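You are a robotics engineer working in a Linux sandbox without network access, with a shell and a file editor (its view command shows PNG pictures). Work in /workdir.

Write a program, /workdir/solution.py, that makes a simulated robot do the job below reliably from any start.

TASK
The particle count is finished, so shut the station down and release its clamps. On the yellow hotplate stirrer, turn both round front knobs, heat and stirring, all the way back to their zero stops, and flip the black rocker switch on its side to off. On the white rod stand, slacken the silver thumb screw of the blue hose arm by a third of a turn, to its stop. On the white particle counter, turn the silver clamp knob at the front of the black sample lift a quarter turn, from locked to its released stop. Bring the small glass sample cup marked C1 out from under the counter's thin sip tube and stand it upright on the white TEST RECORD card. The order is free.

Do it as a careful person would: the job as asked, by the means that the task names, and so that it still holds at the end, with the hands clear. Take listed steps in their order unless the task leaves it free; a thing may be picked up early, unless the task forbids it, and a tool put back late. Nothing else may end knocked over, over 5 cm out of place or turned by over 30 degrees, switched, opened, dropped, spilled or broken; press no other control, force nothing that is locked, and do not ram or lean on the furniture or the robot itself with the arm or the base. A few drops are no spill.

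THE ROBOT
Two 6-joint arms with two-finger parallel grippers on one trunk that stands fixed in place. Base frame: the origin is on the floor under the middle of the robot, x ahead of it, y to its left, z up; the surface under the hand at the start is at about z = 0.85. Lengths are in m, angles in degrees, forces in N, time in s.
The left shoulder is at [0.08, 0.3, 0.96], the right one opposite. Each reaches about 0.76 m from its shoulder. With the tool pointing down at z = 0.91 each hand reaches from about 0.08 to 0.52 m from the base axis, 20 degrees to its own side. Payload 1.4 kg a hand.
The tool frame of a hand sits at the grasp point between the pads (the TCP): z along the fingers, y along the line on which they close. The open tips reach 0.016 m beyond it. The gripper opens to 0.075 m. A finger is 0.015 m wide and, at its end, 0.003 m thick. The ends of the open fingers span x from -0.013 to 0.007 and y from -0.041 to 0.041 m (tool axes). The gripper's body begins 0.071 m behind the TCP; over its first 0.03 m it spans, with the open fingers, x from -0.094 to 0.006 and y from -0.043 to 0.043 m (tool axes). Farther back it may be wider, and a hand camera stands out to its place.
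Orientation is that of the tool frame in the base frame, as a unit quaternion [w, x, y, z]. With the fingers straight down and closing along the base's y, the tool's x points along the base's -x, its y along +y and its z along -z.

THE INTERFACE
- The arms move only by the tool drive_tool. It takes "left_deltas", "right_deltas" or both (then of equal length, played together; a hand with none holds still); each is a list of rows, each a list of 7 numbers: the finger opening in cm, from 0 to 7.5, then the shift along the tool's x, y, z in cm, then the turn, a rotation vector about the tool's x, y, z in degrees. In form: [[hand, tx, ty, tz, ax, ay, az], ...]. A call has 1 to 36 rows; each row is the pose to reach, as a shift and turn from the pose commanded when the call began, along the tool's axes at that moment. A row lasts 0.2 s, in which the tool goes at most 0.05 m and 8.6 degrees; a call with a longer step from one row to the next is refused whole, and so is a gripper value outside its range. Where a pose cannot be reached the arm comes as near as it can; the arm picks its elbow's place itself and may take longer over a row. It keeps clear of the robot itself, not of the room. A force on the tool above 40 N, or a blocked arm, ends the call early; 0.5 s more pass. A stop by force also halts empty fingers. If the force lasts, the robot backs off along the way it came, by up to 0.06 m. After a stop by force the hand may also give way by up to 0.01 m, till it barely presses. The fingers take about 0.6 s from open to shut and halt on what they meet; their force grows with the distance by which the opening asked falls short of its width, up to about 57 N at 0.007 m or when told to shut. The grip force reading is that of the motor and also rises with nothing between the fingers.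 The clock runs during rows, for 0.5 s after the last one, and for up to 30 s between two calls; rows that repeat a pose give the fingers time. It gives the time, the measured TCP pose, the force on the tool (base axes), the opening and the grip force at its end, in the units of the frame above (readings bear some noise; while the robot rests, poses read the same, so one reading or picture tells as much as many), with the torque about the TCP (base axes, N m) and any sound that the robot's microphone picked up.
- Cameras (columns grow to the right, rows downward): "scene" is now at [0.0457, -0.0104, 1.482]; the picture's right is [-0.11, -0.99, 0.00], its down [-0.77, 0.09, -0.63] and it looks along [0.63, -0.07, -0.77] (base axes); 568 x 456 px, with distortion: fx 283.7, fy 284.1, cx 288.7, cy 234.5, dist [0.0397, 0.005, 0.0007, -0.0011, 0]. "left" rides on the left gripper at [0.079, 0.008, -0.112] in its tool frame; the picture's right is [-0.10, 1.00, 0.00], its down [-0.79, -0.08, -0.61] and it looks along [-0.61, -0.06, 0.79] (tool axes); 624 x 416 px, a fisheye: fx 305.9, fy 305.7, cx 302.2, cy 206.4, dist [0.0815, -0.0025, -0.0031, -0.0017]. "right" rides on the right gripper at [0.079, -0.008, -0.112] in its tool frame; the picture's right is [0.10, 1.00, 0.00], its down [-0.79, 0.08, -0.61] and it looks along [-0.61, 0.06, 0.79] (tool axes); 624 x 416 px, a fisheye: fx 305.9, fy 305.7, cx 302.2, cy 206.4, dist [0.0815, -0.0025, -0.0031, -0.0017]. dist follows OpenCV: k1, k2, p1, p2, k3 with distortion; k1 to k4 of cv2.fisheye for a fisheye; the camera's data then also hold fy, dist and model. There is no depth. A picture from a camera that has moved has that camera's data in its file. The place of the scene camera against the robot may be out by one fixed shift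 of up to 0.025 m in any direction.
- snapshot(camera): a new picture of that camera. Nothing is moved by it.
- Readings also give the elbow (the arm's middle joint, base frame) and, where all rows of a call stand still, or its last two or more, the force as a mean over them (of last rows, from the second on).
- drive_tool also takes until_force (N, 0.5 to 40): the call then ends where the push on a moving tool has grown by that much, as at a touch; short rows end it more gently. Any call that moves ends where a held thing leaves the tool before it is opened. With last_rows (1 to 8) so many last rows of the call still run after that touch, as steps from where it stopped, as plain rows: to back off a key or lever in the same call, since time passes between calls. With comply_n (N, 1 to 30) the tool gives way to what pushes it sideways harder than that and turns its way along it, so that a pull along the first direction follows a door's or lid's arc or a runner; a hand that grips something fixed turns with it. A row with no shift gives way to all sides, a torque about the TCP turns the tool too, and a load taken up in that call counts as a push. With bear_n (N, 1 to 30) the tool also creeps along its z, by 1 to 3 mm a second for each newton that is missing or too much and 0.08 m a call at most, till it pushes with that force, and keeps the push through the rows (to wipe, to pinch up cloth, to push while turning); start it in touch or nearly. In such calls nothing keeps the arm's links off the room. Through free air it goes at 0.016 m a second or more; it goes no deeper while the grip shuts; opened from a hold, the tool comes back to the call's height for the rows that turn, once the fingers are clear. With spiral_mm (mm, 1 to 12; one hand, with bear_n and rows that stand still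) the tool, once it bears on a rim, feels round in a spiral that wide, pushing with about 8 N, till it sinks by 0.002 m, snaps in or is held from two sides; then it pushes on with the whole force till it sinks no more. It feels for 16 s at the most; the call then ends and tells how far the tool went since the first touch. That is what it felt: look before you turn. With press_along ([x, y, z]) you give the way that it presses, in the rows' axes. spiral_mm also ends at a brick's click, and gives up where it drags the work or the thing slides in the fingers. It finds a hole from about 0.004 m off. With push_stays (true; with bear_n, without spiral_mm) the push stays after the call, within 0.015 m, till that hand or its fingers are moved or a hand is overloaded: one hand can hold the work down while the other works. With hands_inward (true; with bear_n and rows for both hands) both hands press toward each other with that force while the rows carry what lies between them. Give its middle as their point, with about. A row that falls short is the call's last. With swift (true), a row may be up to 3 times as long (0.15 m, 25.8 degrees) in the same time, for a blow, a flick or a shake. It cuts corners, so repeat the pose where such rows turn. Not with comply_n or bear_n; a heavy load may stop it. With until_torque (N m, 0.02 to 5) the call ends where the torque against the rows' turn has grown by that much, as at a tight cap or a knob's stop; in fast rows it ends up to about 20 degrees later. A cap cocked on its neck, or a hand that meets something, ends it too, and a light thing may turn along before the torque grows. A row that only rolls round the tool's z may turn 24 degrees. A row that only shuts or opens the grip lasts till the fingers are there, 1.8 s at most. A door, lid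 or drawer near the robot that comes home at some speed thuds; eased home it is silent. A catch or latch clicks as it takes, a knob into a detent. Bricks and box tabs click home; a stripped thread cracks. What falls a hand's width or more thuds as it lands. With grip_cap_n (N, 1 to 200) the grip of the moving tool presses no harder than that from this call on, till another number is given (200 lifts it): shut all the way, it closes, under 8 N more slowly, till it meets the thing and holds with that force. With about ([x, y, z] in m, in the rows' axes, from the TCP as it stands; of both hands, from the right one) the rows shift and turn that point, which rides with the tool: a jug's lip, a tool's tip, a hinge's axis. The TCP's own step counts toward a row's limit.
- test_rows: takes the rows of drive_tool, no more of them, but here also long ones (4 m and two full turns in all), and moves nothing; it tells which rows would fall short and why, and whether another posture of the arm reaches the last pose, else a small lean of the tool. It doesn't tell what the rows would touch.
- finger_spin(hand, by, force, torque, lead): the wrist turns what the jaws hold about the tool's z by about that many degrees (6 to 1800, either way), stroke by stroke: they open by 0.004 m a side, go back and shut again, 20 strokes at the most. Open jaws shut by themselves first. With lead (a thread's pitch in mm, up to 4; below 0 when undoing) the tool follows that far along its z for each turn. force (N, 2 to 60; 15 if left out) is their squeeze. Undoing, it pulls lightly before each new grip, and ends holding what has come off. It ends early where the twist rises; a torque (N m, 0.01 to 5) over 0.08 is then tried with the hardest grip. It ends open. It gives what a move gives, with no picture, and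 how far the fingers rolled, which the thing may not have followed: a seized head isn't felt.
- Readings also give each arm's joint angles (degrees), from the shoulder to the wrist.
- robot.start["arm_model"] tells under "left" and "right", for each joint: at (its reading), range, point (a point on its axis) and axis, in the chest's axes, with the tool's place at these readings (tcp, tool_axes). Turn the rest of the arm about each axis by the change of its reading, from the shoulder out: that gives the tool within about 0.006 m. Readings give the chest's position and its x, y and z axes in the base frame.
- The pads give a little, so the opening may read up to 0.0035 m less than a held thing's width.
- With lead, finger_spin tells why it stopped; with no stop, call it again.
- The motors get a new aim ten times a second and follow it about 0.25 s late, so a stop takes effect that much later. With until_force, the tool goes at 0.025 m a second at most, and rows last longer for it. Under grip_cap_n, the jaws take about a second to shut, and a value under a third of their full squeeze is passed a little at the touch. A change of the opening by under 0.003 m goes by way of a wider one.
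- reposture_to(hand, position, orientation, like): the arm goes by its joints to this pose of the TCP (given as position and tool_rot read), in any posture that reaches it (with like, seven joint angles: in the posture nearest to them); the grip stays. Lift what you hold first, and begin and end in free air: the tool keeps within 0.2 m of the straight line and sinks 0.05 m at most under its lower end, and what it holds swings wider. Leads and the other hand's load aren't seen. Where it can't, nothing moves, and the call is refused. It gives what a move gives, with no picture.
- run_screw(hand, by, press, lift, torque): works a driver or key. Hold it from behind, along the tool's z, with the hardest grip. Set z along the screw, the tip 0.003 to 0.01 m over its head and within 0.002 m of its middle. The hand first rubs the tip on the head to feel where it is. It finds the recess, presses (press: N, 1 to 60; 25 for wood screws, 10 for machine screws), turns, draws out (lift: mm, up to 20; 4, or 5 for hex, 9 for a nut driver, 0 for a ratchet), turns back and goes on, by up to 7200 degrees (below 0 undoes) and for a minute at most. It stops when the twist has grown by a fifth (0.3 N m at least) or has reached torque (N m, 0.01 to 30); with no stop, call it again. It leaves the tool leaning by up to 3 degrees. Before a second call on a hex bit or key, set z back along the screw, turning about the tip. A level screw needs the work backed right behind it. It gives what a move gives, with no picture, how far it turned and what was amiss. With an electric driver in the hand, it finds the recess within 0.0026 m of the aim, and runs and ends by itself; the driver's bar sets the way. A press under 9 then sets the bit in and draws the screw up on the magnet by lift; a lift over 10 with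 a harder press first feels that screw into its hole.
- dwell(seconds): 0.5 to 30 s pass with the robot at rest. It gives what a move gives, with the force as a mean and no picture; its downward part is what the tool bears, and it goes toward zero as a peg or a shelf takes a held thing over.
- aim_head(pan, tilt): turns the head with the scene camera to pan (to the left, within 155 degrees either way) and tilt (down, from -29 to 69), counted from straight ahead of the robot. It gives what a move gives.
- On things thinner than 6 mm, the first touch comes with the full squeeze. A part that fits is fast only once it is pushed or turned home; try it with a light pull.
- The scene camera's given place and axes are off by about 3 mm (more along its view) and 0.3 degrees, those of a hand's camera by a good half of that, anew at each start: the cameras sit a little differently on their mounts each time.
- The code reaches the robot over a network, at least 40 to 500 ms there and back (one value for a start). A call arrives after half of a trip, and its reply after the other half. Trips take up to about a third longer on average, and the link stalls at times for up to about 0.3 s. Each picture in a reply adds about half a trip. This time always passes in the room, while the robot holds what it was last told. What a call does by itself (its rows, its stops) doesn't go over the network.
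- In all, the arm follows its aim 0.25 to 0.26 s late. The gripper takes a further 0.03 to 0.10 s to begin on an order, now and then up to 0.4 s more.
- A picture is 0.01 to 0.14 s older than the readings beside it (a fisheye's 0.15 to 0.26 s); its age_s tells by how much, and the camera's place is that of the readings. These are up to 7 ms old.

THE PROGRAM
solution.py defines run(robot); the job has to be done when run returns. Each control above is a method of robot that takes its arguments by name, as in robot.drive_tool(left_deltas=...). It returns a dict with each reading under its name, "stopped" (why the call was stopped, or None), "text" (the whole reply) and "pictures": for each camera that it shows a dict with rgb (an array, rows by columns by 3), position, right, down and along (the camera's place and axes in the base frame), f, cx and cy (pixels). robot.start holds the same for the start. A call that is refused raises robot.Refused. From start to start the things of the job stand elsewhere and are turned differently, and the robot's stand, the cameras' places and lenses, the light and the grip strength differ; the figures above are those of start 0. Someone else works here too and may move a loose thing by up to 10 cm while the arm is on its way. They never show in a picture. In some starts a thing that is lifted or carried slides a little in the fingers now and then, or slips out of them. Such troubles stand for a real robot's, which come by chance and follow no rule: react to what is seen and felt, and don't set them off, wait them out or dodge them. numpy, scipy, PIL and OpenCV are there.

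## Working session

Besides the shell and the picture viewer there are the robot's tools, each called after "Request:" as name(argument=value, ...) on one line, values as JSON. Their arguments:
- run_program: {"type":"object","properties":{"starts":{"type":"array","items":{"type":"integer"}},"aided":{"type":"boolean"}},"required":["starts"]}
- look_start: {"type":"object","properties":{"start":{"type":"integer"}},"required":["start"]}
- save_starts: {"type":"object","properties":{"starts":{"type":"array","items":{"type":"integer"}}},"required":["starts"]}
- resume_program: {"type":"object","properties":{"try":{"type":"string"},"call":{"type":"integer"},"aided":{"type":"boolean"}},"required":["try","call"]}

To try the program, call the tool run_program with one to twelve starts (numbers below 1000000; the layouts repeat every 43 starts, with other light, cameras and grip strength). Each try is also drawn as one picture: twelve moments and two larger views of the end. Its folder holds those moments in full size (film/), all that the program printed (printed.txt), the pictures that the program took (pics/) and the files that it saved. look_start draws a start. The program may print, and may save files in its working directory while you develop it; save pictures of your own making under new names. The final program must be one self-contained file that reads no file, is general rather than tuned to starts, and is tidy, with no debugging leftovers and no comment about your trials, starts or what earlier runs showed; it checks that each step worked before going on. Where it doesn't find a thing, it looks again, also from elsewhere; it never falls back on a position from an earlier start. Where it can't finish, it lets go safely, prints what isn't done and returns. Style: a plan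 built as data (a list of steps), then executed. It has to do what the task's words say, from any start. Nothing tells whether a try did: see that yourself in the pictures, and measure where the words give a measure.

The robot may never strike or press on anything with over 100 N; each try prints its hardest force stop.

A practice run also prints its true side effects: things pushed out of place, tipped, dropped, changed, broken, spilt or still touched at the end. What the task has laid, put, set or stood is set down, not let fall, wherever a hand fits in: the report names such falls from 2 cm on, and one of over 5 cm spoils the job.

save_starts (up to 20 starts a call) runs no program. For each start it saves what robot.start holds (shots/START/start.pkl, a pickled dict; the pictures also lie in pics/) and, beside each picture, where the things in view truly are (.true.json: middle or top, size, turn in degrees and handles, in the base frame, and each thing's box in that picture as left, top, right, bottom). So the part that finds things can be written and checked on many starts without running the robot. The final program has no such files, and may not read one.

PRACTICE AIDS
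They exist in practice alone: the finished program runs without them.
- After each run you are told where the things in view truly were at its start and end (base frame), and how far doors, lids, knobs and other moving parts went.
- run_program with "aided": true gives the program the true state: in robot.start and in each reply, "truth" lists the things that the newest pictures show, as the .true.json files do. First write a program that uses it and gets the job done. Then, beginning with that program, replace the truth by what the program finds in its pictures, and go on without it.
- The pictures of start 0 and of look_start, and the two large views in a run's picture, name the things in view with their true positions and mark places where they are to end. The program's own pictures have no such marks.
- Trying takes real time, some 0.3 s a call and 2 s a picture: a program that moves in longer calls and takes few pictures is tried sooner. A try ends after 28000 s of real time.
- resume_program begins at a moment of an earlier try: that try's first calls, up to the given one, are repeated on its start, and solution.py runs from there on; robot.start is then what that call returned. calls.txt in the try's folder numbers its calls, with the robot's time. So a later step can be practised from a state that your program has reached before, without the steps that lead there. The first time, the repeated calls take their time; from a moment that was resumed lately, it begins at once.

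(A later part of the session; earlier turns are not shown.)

```bash
cd /workdir && ls -la . src dev && wc -l src/*.py dev/*.py && cat src/a_geom.py src/b_arm.py
```

```text
.:
total 76
drwxr-xr-x  9 agent agent  4096 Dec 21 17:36 .
drwxr-xr-x 22 root  root   4096 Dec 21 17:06 ..
drwxr-xr-x  2 agent agent  4096 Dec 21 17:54 dev
drwxr-xr-x  2 agent agent  4096 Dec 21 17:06 pics
drwxr-xr-x 11 agent agent  4096 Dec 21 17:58 runs
drwxr-xr-x 49 agent agent  4096 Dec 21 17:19 shots
-rw-r--r--  1 agent agent 40708 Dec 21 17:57 solution.py
drwxr-xr-x  2 agent agent  4096 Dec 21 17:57 src
drwxr-xr-x  3 agent agent  4096 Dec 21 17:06 start0
drwxr-xr-x  2 agent agent  4096 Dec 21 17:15 view

dev:
total 120
drwxr-xr-x 2 agent agent 4096 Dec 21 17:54 .
drwxr-xr-x 9 agent agent 4096 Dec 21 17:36 ..
-rw-r--r-- 1 agent agent 1582 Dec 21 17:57 aid_vision.py
-rw-r--r-- 1 agent agent 1983 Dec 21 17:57 aid_wrap.py
-rw-r--r-- 1 agent agent 1513 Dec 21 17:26 ba.py
-rw-r--r-- 1 agent agent 3709 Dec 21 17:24 cam.py
-rw-r--r-- 1 agent agent  894 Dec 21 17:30 ct_T.pkl
-rw-r--r-- 1 agent agent 1222 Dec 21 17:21 e1.py
-rw-r--r-- 1 agent agent 1504 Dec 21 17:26 e2.py
-rw-r--r-- 1 agent agent 3078 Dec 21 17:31 e3.py
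-rw-r--r-- 1 agent agent 2935 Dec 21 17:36 feas.py
-rw-r--r-- 1 agent agent  945 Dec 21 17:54 fric.py
-rw-r--r-- 1 agent agent  770 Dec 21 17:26 hp_T.pkl
-rw-r--r-- 1 agent agent 4261 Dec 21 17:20 lib0.py
-rw-r--r-- 1 agent agent  252 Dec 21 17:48 mkaid.sh
-rw-r--r-- 1 agent agent  811 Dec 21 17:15 mont.py
-rw-r--r-- 1 agent agent 2574 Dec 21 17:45 plantest.py
-rw-r--r-- 1 agent agent 1514 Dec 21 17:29 st_T.pkl
-rw-r--r-- 1 agent agent  950 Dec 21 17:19 summ.py
-rw-r--r-- 1 agent agent  479 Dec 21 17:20 t1.py
-rw-r--r-- 1 agent agent 1125 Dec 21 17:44 t10.py
-rw-r--r-- 1 agent agent  379 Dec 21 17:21 t2.py
-rw-r--r-- 1 agent agent  955 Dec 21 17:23 t3.py
-rw-r--r-- 1 agent agent  317 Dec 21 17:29 t4.py
-rw-r--r-- 1 agent agent 1990 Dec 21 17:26 t5.py
-rw-r--r-- 1 agent agent 1391 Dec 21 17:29 t6.py
-rw-r--r-- 1 agent agent 1851 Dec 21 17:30 t7.py
-rw-r--r-- 1 agent agent 1259 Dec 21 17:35 t8.py
-rw-r--r-- 1 agent agent 1353 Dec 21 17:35 t9.py

src:
total 60
drwxr-xr-x 2 agent agent 4096 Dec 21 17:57 .
drwxr-xr-x 9 agent agent 4096 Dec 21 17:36 ..
-rw-r--r-- 1 agent agent 2881 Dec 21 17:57 a_geom.py
-rw-r--r-- 1 agent agent 5676 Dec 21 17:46 b_arm.py
-rw-r--r-- 1 agent agent 3755 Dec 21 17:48 c_things.py
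-rw-r--r-- 1 agent agent 5687 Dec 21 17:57 e_hand.py
-rw-r--r-- 1 agent agent 9690 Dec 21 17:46 f_plans.py
-rw-r--r-- 1 agent agent 2646 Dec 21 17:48 g_cell.py
-rw-r--r-- 1 agent agent 5992 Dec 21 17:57 h_steps.py
-rw-r--r-- 1 agent agent  816 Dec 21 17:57 z_run.py
   97 src/a_geom.py
  120 src/b_arm.py
   87 src/c_things.py
  136 src/e_hand.py
  213 src/f_plans.py
   60 src/g_cell.py
  155 src/h_steps.py
   27 src/z_run.py
   30 dev/aid_vision.py
   33 dev/aid_wrap.py
   26 dev/ba.py
   63 dev/cam.py
   19 dev/e1.py
   25 dev/e2.py
   46 dev/e3.py
   44 dev/feas.py
   15 dev/fric.py
   80 dev/lib0.py
   21 dev/mont.py
   38 dev/plantest.py
   17 dev/summ.py
    9 dev/t1.py
   15 dev/t10.py
    5 dev/t2.py
   18 dev/t3.py
    3 dev/t4.py
   20 dev/t5.py
   16 dev/t6.py
   19 dev/t7.py
   19 dev/t8.py
   12 dev/t9.py
 1488 total
"""Shut down the particle-count station.

The head camera finds the three devices, the cup and the card. Each thing is
then measured again with a hand camera, by fitting a model of its edges, just
before the hand works on it. Every step checks its own result.
"""
from dataclasses import dataclass
from itertools import product

import cv2
import numpy as np
from scipy.ndimage import map_coordinates
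from scipy.spatial.transform import Rotation

# ---------------------------------------------------------------- geometry

X, Y, Z = np.eye(3)
SIDES = ("left", "right")
BENCH_Z = 0.85


class Trouble(Exception):
    """A step cannot go on as planned."""


def unit(v):
    v = np.asarray(v, float)
    return v / (np.linalg.norm(v, axis=-1, keepdims=True) + 1e-12)


def shift(*offset):
    """Transform for a shift, given as x, y, z or as one vector (or many)."""
    offset = np.asarray(offset if len(offset) == 3 else offset[0], float)
    T = np.tile(np.eye(4), offset.shape[:-1] + (1, 1))
    T[..., :3, 3] = offset
    return T


def turn(axis, degrees=1.0):
    """Transform(s) for a turn about an axis; turn(v) takes v as a rotation vector."""
    vector = np.asarray(degrees, float)[..., None] * np.asarray(axis, float)
    T = shift(np.zeros_like(vector))
    matrix = Rotation.from_rotvec(vector.reshape(-1, 3), degrees=True).as_matrix()
    T[..., :3, :3] = matrix.reshape(vector.shape + (3,))
    return T


def inverse(T):
    return np.linalg.inv(T)


def rotvec(T):
    """Rotation vector of a transform, in degrees."""
    return Rotation.from_matrix(T[..., :3, :3]).as_rotvec(degrees=True)


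def carry(T, points):
    """Points, given in frame T, in the frame that T is given in."""
    return np.asarray(points, float) @ np.swapaxes(T[..., :3, :3], -1, -2) + (
        T[..., None, :3, 3] if T.ndim > 2 else T[:3, 3])


def heading(T):
    return np.degrees(np.arctan2(T[1, 0], T[0, 0]))


def on_bench(x, y, yaw=0.0):
    return shift(x, y, BENCH_Z) @ turn(Z, yaw)


def aim(pitch, yaw=0.0, roll=0.0):
    """Tool orientation: fingers ahead, pitched down, yawed left, then rolled."""
    return turn(Z, yaw) @ turn(Y, 90 + np.asarray(pitch, float)) @ turn(Z, roll)


def drawn_back(T, distance):
    return T @ shift(0, 0, -distance)


def between(A, B, step, angle=5.5):
    """Poses along the straight way from A (left out) to B."""
    vector = rotvec(inverse(A) @ B)
    offset = B[:3, 3] - A[:3, 3]
    count = int(max(np.linalg.norm(offset) / step, np.linalg.norm(vector) / angle)) + 1
    parts = np.arange(1, count + 1) / count
    return shift(parts[:, None] * offset) @ A @ turn(vector, parts)


def wrap(degrees, period=360.0):
    return (degrees + period / 2) % period - period / 2


def grid(*axes):
    """All combinations of the given values, one flat array for each axis."""
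    return [a.ravel() for a in np.meshgrid(*axes, indexing="ij")]


# ---------------------------------------------------------------- arm model

UPPER_ARM, FOREARM, WRIST_LINK, FOREARM_BEND = 0.264, 0.2522, 0.074, 13.76
WRIST_TO_TCP = np.array([0.044, 0.0, 0.1657])
ARM_BASE = {"left": np.array([0.06, 0.3, 0.96]), "right": np.array([0.06, -0.3, 0.96])}
SHOULDER_OFFSET = 0.02
JOINT_LOW = np.array([-120.0, -60.0, 20.0, -85.0, -84.0, -115.0])
JOINT_HIGH = np.array([120.0, 110.0, 168.0, 85.0, 84.0, 115.0])
FULL_OPENING = 0.075
TIP_Z = 0.015
AMPLE_GAP = 0.05
# Sections of a finger in the tool frame: z, least x, greatest x, thickness.
FINGER = [(0.014, -0.007, 0.007, 0.0036), (0.007, -0.012, 0.007, 0.0045),
          (0.0, -0.017, 0.007, 0.0056), (-0.008, -0.023, 0.008, 0.007),
          (-0.017, -0.029, 0.009, 0.009), (-0.028, -0.038, 0.01, 0.0125),
          (-0.042, -0.052, 0.012, 0.017), (-0.057, -0.09, 0.016, 0.021)]


def arm_frames(side, q):
    """Shoulder, elbow, forearm end, wrist and tool frames for joint angles q."""
    q = np.asarray(q, float)
    shoulder = shift(ARM_BASE[side]) @ turn(Z, q[..., 0]) @ shift(SHOULDER_OFFSET, 0, 0)
    elbow = shoulder @ turn(Y, q[..., 1]) @ shift(0, 0, UPPER_ARM)
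    end = elbow @ turn(Y, q[..., 2] - FOREARM_BEND) @ shift(0, 0, FOREARM)
    wrist = end @ turn(Y, q[..., 3] + FOREARM_BEND) @ shift(0, 0, WRIST_LINK)
    tool = wrist @ turn(X, q[..., 4]) @ turn(Z, q[..., 5]) @ shift(WRIST_TO_TCP)
    return shoulder, elbow, end, wrist, tool


def solve_joints(side, T):
    """Elbow-up joint angles for tool poses; a pose out of reach gets a straight elbow."""
    wrist = T[..., :3, 3] - T[..., :3, :3] @ WRIST_TO_TCP - ARM_BASE[side]
    yaw = np.degrees(np.arctan2(wrist[..., 1], wrist[..., 0]))
    local = turn(Z, -yaw) @ T
    sway = np.degrees(np.arcsin(np.clip(-local[..., 1, 2], -1, 1)))
    pitch = wrap(np.degrees(np.arctan2(local[..., 0, 2], local[..., 2, 2])) - 120) + 120
    roll = np.degrees(np.arctan2(local[..., 1, 0], local[..., 1, 1]))
    out = (np.hypot(wrist[..., 0], wrist[..., 1]) - SHOULDER_OFFSET
           - WRIST_LINK * np.sin(np.radians(pitch)))
    up = wrist[..., 2] - WRIST_LINK * np.cos(np.radians(pitch))
    cosine = (out ** 2 + up ** 2 - UPPER_ARM ** 2 - FOREARM ** 2) / (2 * UPPER_ARM * FOREARM)
    bend = np.arccos(np.clip(cosine, -1, 1))
    shoulder = np.degrees(np.arctan2(out, up) - np.arctan2(
        FOREARM * np.sin(bend), UPPER_ARM + FOREARM * np.cos(bend)))
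    elbow = np.degrees(bend) + FOREARM_BEND
    return np.stack([yaw, shoulder, elbow, pitch - shoulder - elbow, sway, roll], -1)


def joint_room(q):
    """Degrees to the nearest joint limit; below zero where the pose is out of range."""
    return np.minimum(q - JOINT_LOW, JOINT_HIGH - q).min(-1)


def hand_balls(opening):
    """Balls (x, y, z, radius) that fill the hand, in the tool frame."""
    balls = [(x, sign * (opening / 2 + thickness / 2), z, thickness / 2)
             for z, back, front, thickness in FINGER for sign in (-1, 1)
             for x in np.linspace(back + thickness / 2, front - thickness / 2, 3)]
    balls += [(x, y, -0.08, 0.015) for x in (-0.081, -0.044, -0.007) for y in (-0.03, 0, 0.03)]
    balls += [(-0.044, 0, z, 0.036) for z in (-0.11, -0.14, -0.17)]
    balls += [(-0.082, 0, -0.11, 0.018), (0.01, 0, -0.12, 0.012), (0.045, 0, -0.12, 0.012),
              (0.087, 0, -0.122, 0.021)]
    return np.array(balls)


def arm_balls(side, q, opening):
    """Centres (poses, balls, 3) and radii of the balls that cover a whole arm."""
    shoulder, elbow, end, wrist, tool = arm_frames(side, np.reshape(q, (-1, 6)))
    hand = hand_balls(opening)
    forearm = [(-0.05 * np.sin(np.pi * min(t * 1.6, 1 - t / 2)), 0, t * FOREARM)
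               for t in np.linspace(0, 1, 6)]
    upper_arm = [(0, 0, -t * UPPER_ARM) for t in (0.25, 0.5, 0.75)]
    centres = [carry(tool, hand[:, :3]), carry(wrist, [(-0.055, 0, 0), (-0.04, 0, -0.055)]),
               carry(elbow @ turn(Y, np.reshape(q, (-1, 6))[:, 2] - FOREARM_BEND), forearm),
               carry(elbow, upper_arm)]
    radii = np.r_[hand[:, 3], 0.047, 0.05, np.full(9, 0.055)]
    return np.concatenate(centres, 1), radii


@dataclass
class Solid:
    """A box about the origin of its frame, widened in x and y by a radius."""
    name: str
    frame: np.ndarray
    half: np.ndarray
    radius: float = 0.0

    def placed(self, T):
        return Solid(self.name, T @ self.frame, self.half, self.radius)

    def distance(self, points):
        d = np.abs((points - self.frame[:3, 3]) @ self.frame[:3, :3]) - self.half
        flat = (np.hypot(np.maximum(d[..., 0], 0), np.maximum(d[..., 1], 0))
                + np.minimum(np.maximum(d[..., 0], d[..., 1]), 0) - self.radius)
        return (np.hypot(np.maximum(flat, 0), np.maximum(d[..., 2], 0))
                + np.minimum(np.maximum(flat, d[..., 2]), 0))


def box(name, xs, ys, zs, radius=0.0, frame=np.eye(4)):
    low, high = np.array([xs, ys, zs], float).T
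    return Solid(name, frame @ shift((low + high) / 2), (high - low) / 2, radius)


def post(name, x, y, zs, radius, frame=np.eye(4)):
    return box(name, (x, x), (y, y), zs, radius, frame)


def clearance(side, q, opening, solids):
    """For each posture, the gap between the arm and the nearest solid, up to AMPLE_GAP."""
    centres, radii = arm_balls(side, q, opening)
    middles = (centres.max(0) + centres.min(0)) / 2
    spreads = np.linalg.norm(centres - middles, axis=-1).max(0) + radii
    gaps = np.full(len(centres), AMPLE_GAP)
    for solid in solids:
        near = solid.distance(middles) - spreads < AMPLE_GAP
        if near.any():
            gaps = np.minimum(gaps, (solid.distance(centres[:, near]) - radii[near]).min(-1))
    return gaps
```

```bash
cd /workdir && cat src/c_things.py src/e_hand.py src/f_plans.py
```

```text
# ---------------------------------------------------------------- the things
# Each thing has a frame on the bench, with x from its front to its back. The
# hotplate's lies between its knobs, the stand's under its thumb screw (and it
# sinks with the hose arm), the counter's under the column of the sample lift.

PANEL = shift(0, 0, 0.043) @ turn(Y, -27.3)
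SWITCH_BUTTON = np.array([0.135, 0.107, 0.052])
CUP_RADIUS, CUP_HEIGHT = 0.0285, 0.036
CARD_HALF, CARD_THICKNESS = np.array([0.0635, 0.038]), 0.002
PLATFORM = box("platform", (-0.033, 0.021), (0.030, 0.140), (0, 0.024), 0.015)
PLATFORM_Z = 0.024
SCREW_Z, HOSE_ARM_DROP = 0.302, 0.068


@dataclass
class Dial:
    """A round control. Its frame lies where it is gripped, with z along its axis, inward."""
    name: str
    device: str
    frame: np.ndarray
    width: float
    travel: float
    squeeze: float
    leans: tuple


KNOB_LEANS = (0, -10, 10, -20, 20, -30, -38)
HEAT_KNOB = Dial("heat knob", "hotplate", PANEL @ shift(0, 0.042, 0.012) @ turn(Y, 180),
                 width=0.0345, travel=270, squeeze=20, leans=KNOB_LEANS)
STIR_KNOB = Dial("stirring knob", "hotplate", PANEL @ shift(0, -0.042, 0.012) @ turn(Y, 180),
                 width=0.0345, travel=270, squeeze=20, leans=KNOB_LEANS)
THUMB_SCREW = Dial("thumb screw", "stand", shift(-0.015, 0, SCREW_Z) @ aim(0),
                   width=0.0247, travel=120, squeeze=28, leans=KNOB_LEANS)
CLAMP_KNOB = Dial("clamp knob", "counter", shift(-0.044, 0, 0.052) @ aim(0),
                  width=0.039, travel=90, squeeze=20, leans=(22, 26, 30, 34, 38, 44))

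BENCH = box("bench", (-2, 2), (-2, 2), (0, BENCH_Z))
TRUNK = box("trunk", (-0.1, 0.06), (-0.1, 0.1), (0, 1.6), 0.04)
SOLIDS = {
    "hotplate": [
        box("panel", (-0.032, 0.07), (-0.102, 0.102), (-0.02, 0), frame=PANEL),
        box("housing", (0.055, 0.33), (-0.102, 0.102), (0, 0.068)),
        box("plate", (0.1, 0.3), (-0.093, 0.093), (0, 0.1)),
        post("beaker", 0.174, 0.009, (0.1, 0.26), 0.058),
        post("heat knob", 0, 0.042, (0, 0.018), 0.0172, PANEL),
        post("stirring knob", 0, -0.042, (0, 0.018), 0.0172, PANEL)],
    "stand": [
        post("rod", 0.012, -0.02, (0, 0.8), 0.0065),
        box("foot", (-0.0375, 0.2075), (-0.115, 0.035), (0, 0.024)),
        box("boss", (0, 0.024), (-0.033, 0.015), (0.291, 0.319)),
        box("hose", (0.006, 0.03), (0.015, 0.16), (0.295, 0.35)),
        post("thumb screw", 0, 0, (-0.004, 0.004), 0.0124, THUMB_SCREW.frame)],
    "counter": [
        PLATFORM,
        post("column", 0, 0, (0, 0.3), 0.018),
        box("head", (-0.015, 0.385), (-0.039, 0.196), (0.282, 0.445)),
        box("body", (0.1, 0.385), (-0.039, 0.196), (0, 0.3)),
        box("body", (0.04, 0.2), (-0.039, 0.086), (0, 0.3)),
        post("tube", -0.005, 0.099, (0.067, 0.13), 0.002),
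        box("tube", (-0.005, 0.002), (0.075, 0.099), (0.13, 0.2), 0.002),
        box("tube", (-0.003, 0.005), (0.056, 0.08), (0.2, 0.3), 0.002),
        box("keyboard", (-0.15, 0.04), (-0.57, -0.104), (0, 0.037)),
        box("monitor", (0.08, 0.3), (-0.75, -0.19), (0, 0.45)),
        post("clamp knob", 0, 0, (-0.007, 0.007), 0.0205, CLAMP_KNOB.frame)],
    "cup": [post("cup", 0, 0, (0, CUP_HEIGHT), CUP_RADIUS)],
    "card": [],
}


@dataclass
class Sight:
    """How to look at a thing: the fingers aim at `point` from `back` away, with this pitch and yaw."""
    point: tuple
    pitch: float
    yaw: float = 0.0
    back: float = 0.1


SIGHTS = {
    "hotplate": Sight((0.01, 0, 0.05), pitch=66),
    "stand": Sight((-0.015, 0.02, SCREW_Z), pitch=12, back=0.12),
    "counter": Sight((-0.035, 0.04, 0.05), pitch=45, back=0.11),
    "cup": Sight((0, 0, 0.03), pitch=52, back=0.12),
    "card": Sight((0, 0, 0), pitch=80, back=0.11),
}


# ---------------------------------------------------------------- moving an arm

FOLDED = np.array([[-30.0, 125.0, 60.0], [-10.0, 100.0, 60.0], [-30.0, 105.0, 30.0]])
TRAVEL_GAP = 0.03
# Friction leaves each joint this many degrees behind its command, in the way it last moved.
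JOINT_DRAG = np.array([0.22, 0.62, 0.42, 0.25, 0.2, 0.15])


def joint_line(start, end, step=4.0):
    count = int(np.abs(end - start).max() / step) + 1
    return start + np.linspace(0, 1, count + 1)[:, None] * (end - start)


def find_route(side, start, end, opening, solids):
    """Postures between which straight joint moves keep the arm clear, the end included."""
    gaps = np.minimum(TRAVEL_GAP, clearance(side, [start, end], opening, solids) - 0.003)

    def retreats(q):
        T = arm_frames(side, q)[-1]
        poses = [shift(0, 0, up) @ drawn_back(T, back)
                 for up, back in ((0, 0.06), (0.06, 0), (0.06, 0.08), (0.14, 0.08))]
        found = np.r_[solve_joints(side, np.array(poses)),
                      [[q[0], *fold, 0, q[5] * k] for fold in FOLDED for k in (1, 0)]]
        return [q] + list(found[joint_room(found) > 0])

    def clear(a, b):
        line = joint_line(a, b, 3.0)
        from_ends = [np.abs(line - q).max(1) for q in (start, end)]
        need = np.min([gap + 0.0006 * np.maximum(far - 6, 0)
                       for gap, far in zip(gaps, from_ends)], axis=0)
        return (clearance(side, line, opening, solids) >= np.minimum(need, TRAVEL_GAP)).all()

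    outs = [q for q in retreats(start) if clear(start, q)]
    ins = [q for q in retreats(end) if clear(q, end)]
    routes = [np.array([start, a, b, end]) for a in outs for b in ins]
    for route in sorted(routes, key=lambda r: np.linalg.norm(np.diff(r, axis=0), axis=1).sum()):
        if clear(route[1], route[2]):
            return [b for a, b in zip(route, route[1:]) if np.any(a != b)]
    raise Trouble(f"no clear way for the {side} arm")


class Hand:
    """One arm. `aim` is the pose at which it is expected to rest under the present command."""

    def __init__(self, cell, side):
        self.cell, self.side = cell, side
        self.aim = self.pose
        self.grip = FULL_OPENING
        self.way = np.zeros(6)

    def read(self, name):
        return self.cell.reading[f"{self.side}_{name}"]

    @property
    def pose(self):
        w, x, y, z = self.read("tool_rot")
        return shift(self.read("position")) @ turn(
            Rotation.from_quat([x, y, z, w]).as_rotvec(degrees=True))

    @property
    def opening(self):
        return self.read("opening")

    @property
    def lag(self):
        """Where the tool is, seen from where it is aimed (base axes)."""
        return self.pose[:3, 3] - self.aim[:3, 3]

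    def commands(self, poses):
        """The present command and those that bring the tool through `poses` against friction."""
        poses = np.array([self.aim, *poses])
        q = solve_joints(self.side, poses)
        ways = [self.way]
        for step in np.diff(q, axis=0):
            ways.append(np.clip(ways[-1] + step / 0.12, -1, 1))
        self.way = ways[-1]
        led = arm_frames(self.side, q + JOINT_DRAG * np.array(ways))[-1]
        return led @ inverse(arm_frames(self.side, q)[-1]) @ poses

    def play(self, poses, **options):
        for first in range(0, len(poses), 36):
            part = poses[first:first + 36]
            commands = self.commands(part)
            steps = inverse(commands[0]) @ commands[1:]
            rows = np.c_[np.full(len(part), 100 * self.grip), 100 * steps[:, :3, 3], rotvec(steps)]
            self.cell.reading = self.cell.robot.drive_tool(
                **{f"{self.side}_deltas": rows.tolist()}, **options)
            self.aim = part[-1]
            if self.cell.reading["stopped"]:
                self.aim = self.pose
                raise Trouble(f"the {self.side} arm stopped: {self.cell.reading['stopped']}")

    def glide(self, T, step=0.015):
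        self.play([*between(self.aim, T, step), T])

    def settle(self, T, step=0.015, tolerance=0.0012, tries=4):
        """Go to T in free air, and take out what the soft joints leave over."""
        self.aim = self.pose
        for _ in range(tries):
            self.glide(T, step)
            miss = np.linalg.norm(self.lag)
            self.aim = self.pose
            if miss < tolerance:
                return
            if miss > 0.02:
                raise Trouble(f"the {self.side} arm does not get to its place")

    def travel(self, T):
        """Go to T by the joints, round everything that is known."""
        self.aim = self.pose
        q, end = solve_joints(self.side, np.array([self.aim, T]))
        poses = []
        for stop in find_route(self.side, q, end, self.grip, self.cell.solids(self.side)):
            line = arm_frames(self.side, joint_line(q, stop, 0.5))[-1]
            steps = inverse(line[:-1]) @ line[1:]
            rows = np.cumsum(np.maximum(np.linalg.norm(steps[:, :3, 3], axis=1) / 0.028,
                                        np.linalg.norm(rotvec(steps), axis=1) / 5.5))
            marks = np.linspace(0, rows[-1], int(rows[-1]) + 2)[1:-1]
            poses += [*line[1:][np.searchsorted(rows, marks)], line[-1], line[-1]]
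            q = stop
        self.play(poses)
        self.aim = self.pose

    def set_fingers(self, opening):
        self.grip = opening
        self.play([self.aim] * 3)

    def squeeze(self, force):
        self.grip = 0.0
        self.play([self.aim] * 6, grip_cap_n=force)

    def park(self, outward=25.0):
        yaw = outward if self.side == "left" else -outward
        self.travel(arm_frames(self.side, [yaw, -48, 128, 50, 0, 0])[-1])


# ---------------------------------------------------------------- choosing grasps

FINGER_GAP = 0.011
BRUSH = 0.002
NEAR, FAR = 0.03, 0.08


def joint_cost(room):
    return 0.6 * np.maximum(12 - room, 0)


def gap_cost(gap):
    return 3000 * np.maximum(0.007 - gap, 0)


def rate(side, poses, opening, solids):
    """Joint room and clearance of tool poses; no clearance is given to one out of reach."""
    if len(poses) == 0:
        return np.zeros((2, 0))
    q = solve_joints(side, poses)
    room = joint_room(q)
    gap = np.full(len(q), -1.0)
    if (room > 0).any():
        gap[room > 0] = clearance(side, q[room > 0], opening, solids)
    return room, gap


def rate_entry(side, poses, opening, solids):
    """As rate(), for the worst point of a straight way in along the fingers."""
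    rating = np.array(rate(side, poses, opening, solids))
    for back in (NEAR / 2, NEAR, FAR):
        alive = rating[1] > -BRUSH
        rating[:, alive] = np.minimum(
            rating[:, alive], rate(side, drawn_back(poses[alive], back), opening, solids))
    return rating


@dataclass
class Stroke:
    """One grip on a dial: the tool's pose in the dial's frame, and how far it can turn."""
    side: str
    grasp: np.ndarray
    degrees: float


def plan_stroke(cell, dial, pose, wanted, sides=SIDES, like=None):
    """The best grip for turning a dial anticlockwise by up to `wanted` degrees."""
    rolls = np.arange(180, -180, -5)
    grips = [(lean, tilt, short) for lean in dial.leans
             for tilt, short in ((0, 0.007), (0, 0.0105), (7, 0.009), (-7, 0.009))]
    best, best_cost = None, np.inf
    for side in sides:
        solids = cell.solids(side, {dial.device: pose}, without=[dial.name])
        for lean, tilt, short in grips:
            base_cost = 0.25 * abs(lean) + abs(tilt) + 1500 * (short - 0.007)
            if base_cost > best_cost:
                continue
            grasps = turn(Z, rolls) @ turn(Y, lean) @ turn(X, tilt) @ shift(0, 0, -short)
            poses = pose @ dial.frame @ grasps
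            room, gap = rate(side, poses, dial.width, solids)
            held = np.where(gap > 0, joint_cost(room) + gap_cost(gap), np.inf)
            if np.isinf(held).all():
                continue
            room, gap = rate_entry(side, poses, dial.width + 2 * FINGER_GAP, solids)
            free = np.where(gap > 0, joint_cost(room) + gap_cost(gap), np.inf)
            if like is not None:
                base_cost = base_cost + 0.3 * np.linalg.norm(rotvec(inverse(like) @ grasps), axis=1)
            for count in range(int(np.ceil(wanted / 5)), 1, -1):
                costs = np.max([np.roll(held, -k) for k in range(count + 1)], axis=0)
                costs += np.maximum(free, np.roll(free, -count)) + base_cost
                costs += 0.02 * np.abs(rolls - 2.5 * count)
                if 5 * count < wanted:
                    costs += 25 + 0.6 * (wanted - 5 * count)
                first = np.argmin(costs)
                if costs[first] < best_cost:
                    best_cost = costs[first]
                    best = Stroke(side, grasps[first], min(5 * count, wanted))
    if best is None:
        raise Trouble(f"the {dial.name} is out of reach")
    return best


PRESS_GAP, PRESS_DEPTH = 0.014, 0.016
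SWITCH_STANDOFF = np.array([-0.055, 0.04, 0.025])


def plan_press(cell, pose, sides=SIDES):
    """The arm, and the tool's pose on the hotplate, with the shut fingertips on the switch."""
    pitch, yaw, roll = grid(np.arange(15, 61, 5), np.arange(-70, -14, 5), [0, -25, 25, -50, 50])
    touches = shift(SWITCH_BUTTON) @ aim(pitch, yaw, roll) @ shift(0, 0, -TIP_Z)
    choices = []
    for side in sides:
        solids = cell.solids(side, {"hotplate": pose})
        room, gap = np.min([rate(side, pose @ shift(offset) @ touches, 0, solids)
                            for offset in (0 * Y, PRESS_GAP * Y, SWITCH_STANDOFF)], axis=0)
        room = np.minimum(room, joint_room(
            solve_joints(side, pose @ shift(0, -PRESS_DEPTH, 0) @ touches)))
        costs = (joint_cost(room) + gap_cost(gap + 0.004) + 0.2 * np.hypot(pitch - 35, yaw + 50)
                 + 0.15 * np.abs(roll))
        choices += [(costs[k], side, touches[k]) for k in np.flatnonzero((gap > 0) & (room > 0))]
    if not choices:
        raise Trouble("the switch is out of reach")
    return min(choices, key=lambda choice: choice[0])[1:]


CARRY_HEIGHT, LIFT_OFF = 0.015, 0.002
PLATFORM_FRONT = np.array([-0.03, 0.099])


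@dataclass
class Haul:
    """A move of the cup: the tool's pose on the cup, and the cup's poses after it is gripped."""
    side: str
    grasp: np.ndarray
    opening: float
    way: list
    on_card: bool


def on_platform(counter, cup):
    return PLATFORM.distance(carry(inverse(counter), cup[:3, 3]) * [1, 1, 0] + 0.02 * Z) < 0.004


def plan_haul(cell, counter, cup, sides=SIDES, like=None):
    """The best way to take the cup to the card, or first to a spot where it is easier to grip."""
    pitch, yaw, short, height = grid([22, 26, 30, 34, 38, 42, 48, 56, 68], np.arange(-78, 79, 6),
                                     [0.002, 0.007, 0.011], [0.024, 0.02])
    grasps = turn(Z, yaw) @ shift(-short[:, None] * X + height[:, None] * Z) @ aim(pitch)
    style = 0.15 * np.abs(pitch - 48) + 40000 * short ** 2 + 250 * (0.024 - height)
    if like is not None:
        style += 0.3 * np.linalg.norm(rotvec(inverse(like) @ grasps), axis=1)
    cup = shift(cup[:3, 3] - counter[:3, 3]) @ counter
    choices = []
    for side, opening in product(sides, (FULL_OPENING, 0.069, 0.064)):
        solids = cell.solids(side, {"counter": counter}, without=["cup"])
        room, gap = rate_entry(side, cup @ grasps, opening, solids)
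        costs = (style + joint_cost(room) + gap_cost(gap) + 100 * (FULL_OPENING - opening)
                 + gap_cost(opening / 2 - CUP_RADIUS) / 2
                 + 0.05 * np.abs(solve_joints(side, cup @ grasps)[:, 4]))
        choices += [(costs[k], side, k, opening) for k in np.flatnonzero(gap > -BRUSH)]
    card = cell.place["card"][:3, 3] + CARD_THICKNESS * Z
    here = carry(inverse(counter), cup[:3, 3])
    goals = [(0, card)]
    if on_platform(counter, cup) and np.hypot(*(here[:2] - PLATFORM_FRONT)) > 0.015:
        goals.append((10, carry(counter, [*PLATFORM_FRONT, here[2]])))
    goals += [(40 + 40 * part, np.r_[(card + part * (cup[:3, 3] - card))[:2], BENCH_Z])
              for part in (0.25, 0.5)]
    best, best_cost = None, np.inf
    for detour, goal in goals:
        for cost, side, k, opening in sorted(choices)[:150]:
            if cost + detour > best_cost:
                break
            extra, way = plan_way(cell, side, counter, cup, grasps[k], goal)
            if way and cost + detour + extra < best_cost:
                best, best_cost = Haul(side, grasps[k], opening, way, goal is card), cost + detour + extra
    if best is None:
        raise Trouble("the cup cannot be taken to the card")
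    return best


def plan_way(cell, side, counter, cup, grasp, goal):
    """Cost and cup poses of a low, upright carry to `goal`; no poses where there is no way."""
    solids = cell.solids(side, {"counter": counter}, without=["cup"])
    twists = np.arange(-120, 121, 10)
    ends = shift(goal - cup[:3, 3]) @ cup @ turn(Z, twists)
    ends[:, :3, :3] = (turn(Z, heading(cup) + twists))[:, :3, :3]
    room, gap = np.min([rate(side, drawn_back(ends @ grasp, back), FULL_OPENING, solids)
                        for back in (0, 0.06)], axis=0)
    costs = joint_cost(room) + gap_cost(gap) + 0.05 * np.abs(twists)
    way = [cup @ shift(0, 0, LIFT_OFF)]
    if goal[2] > BENCH_Z + PLATFORM_Z / 2:
        end = shift(goal - cup[:3, 3]) @ cup
        way += [end @ shift(0, 0, LIFT_OFF), end]
        return 0.0, way if way_is_clear(side, way, grasp, solids) else []
    if on_platform(counter, cup):
        out = -carry(inverse(counter), cup[:3, 3])[0] - 0.048 - CUP_RADIUS - 0.015
        way.append(way[0] @ shift(out, 0, 0))
    way.append(shift(0, 0, BENCH_Z + CARRY_HEIGHT - way[-1][2, 3]) @ way[-1])
    for k in [k for k in np.argsort(costs) if gap[k] > 0][:3]:
        above = shift(0, 0, BENCH_Z + CARRY_HEIGHT - goal[2]) @ ends[k]
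        if way_is_clear(side, way + [above], grasp, solids):
            return costs[k], way + [above, ends[k]]
    return 0.0, []


def way_is_clear(side, way, grasp, solids):
    cups = np.concatenate([between(a, b, 0.015) for a, b in zip(way, way[1:])])
    if rate(side, cups @ grasp, 2 * CUP_RADIUS, solids)[1].min() <= -BRUSH:
        return False
    middles = cups[:, :3, 3] + CUP_HEIGHT / 2 * Z
    return all(solid.distance(middles).min() > CUP_RADIUS for solid in solids
               if solid.name not in ("bench", "platform", "tube"))


def plan_views(cell, side, pose, sight):
    """Tool poses from which the hand camera sees a thing well, the best first."""
    pitch, yaw, roll, back = grid(
        sight.pitch + np.array([0, 12, -12, 24, -24]), sight.yaw + np.arange(-60, 61, 15),
        [0, 25, -25], sight.back + np.array([0, 0.04, 0.08, -0.03]))
    poses = pose @ shift(sight.point) @ aim(pitch, yaw, roll) @ shift(-back[:, None] * Z)
    room, gap = rate(side, poses, FULL_OPENING, cell.solids(side))
    costs = (0.5 * np.abs(pitch - sight.pitch) + 0.35 * np.abs(yaw - sight.yaw)
             + 0.3 * np.abs(roll) + 200 * np.abs(back - sight.back) + joint_cost(room))
    views = []
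    for k in np.argsort(costs):
        if gap[k] > 0.04 and all(np.linalg.norm(rotvec(inverse(T) @ poses[k])) > 20
                                 for _, T in views):
            views.append((costs[k], poses[k]))
            if len(views) == 4:
                break
    return views
```

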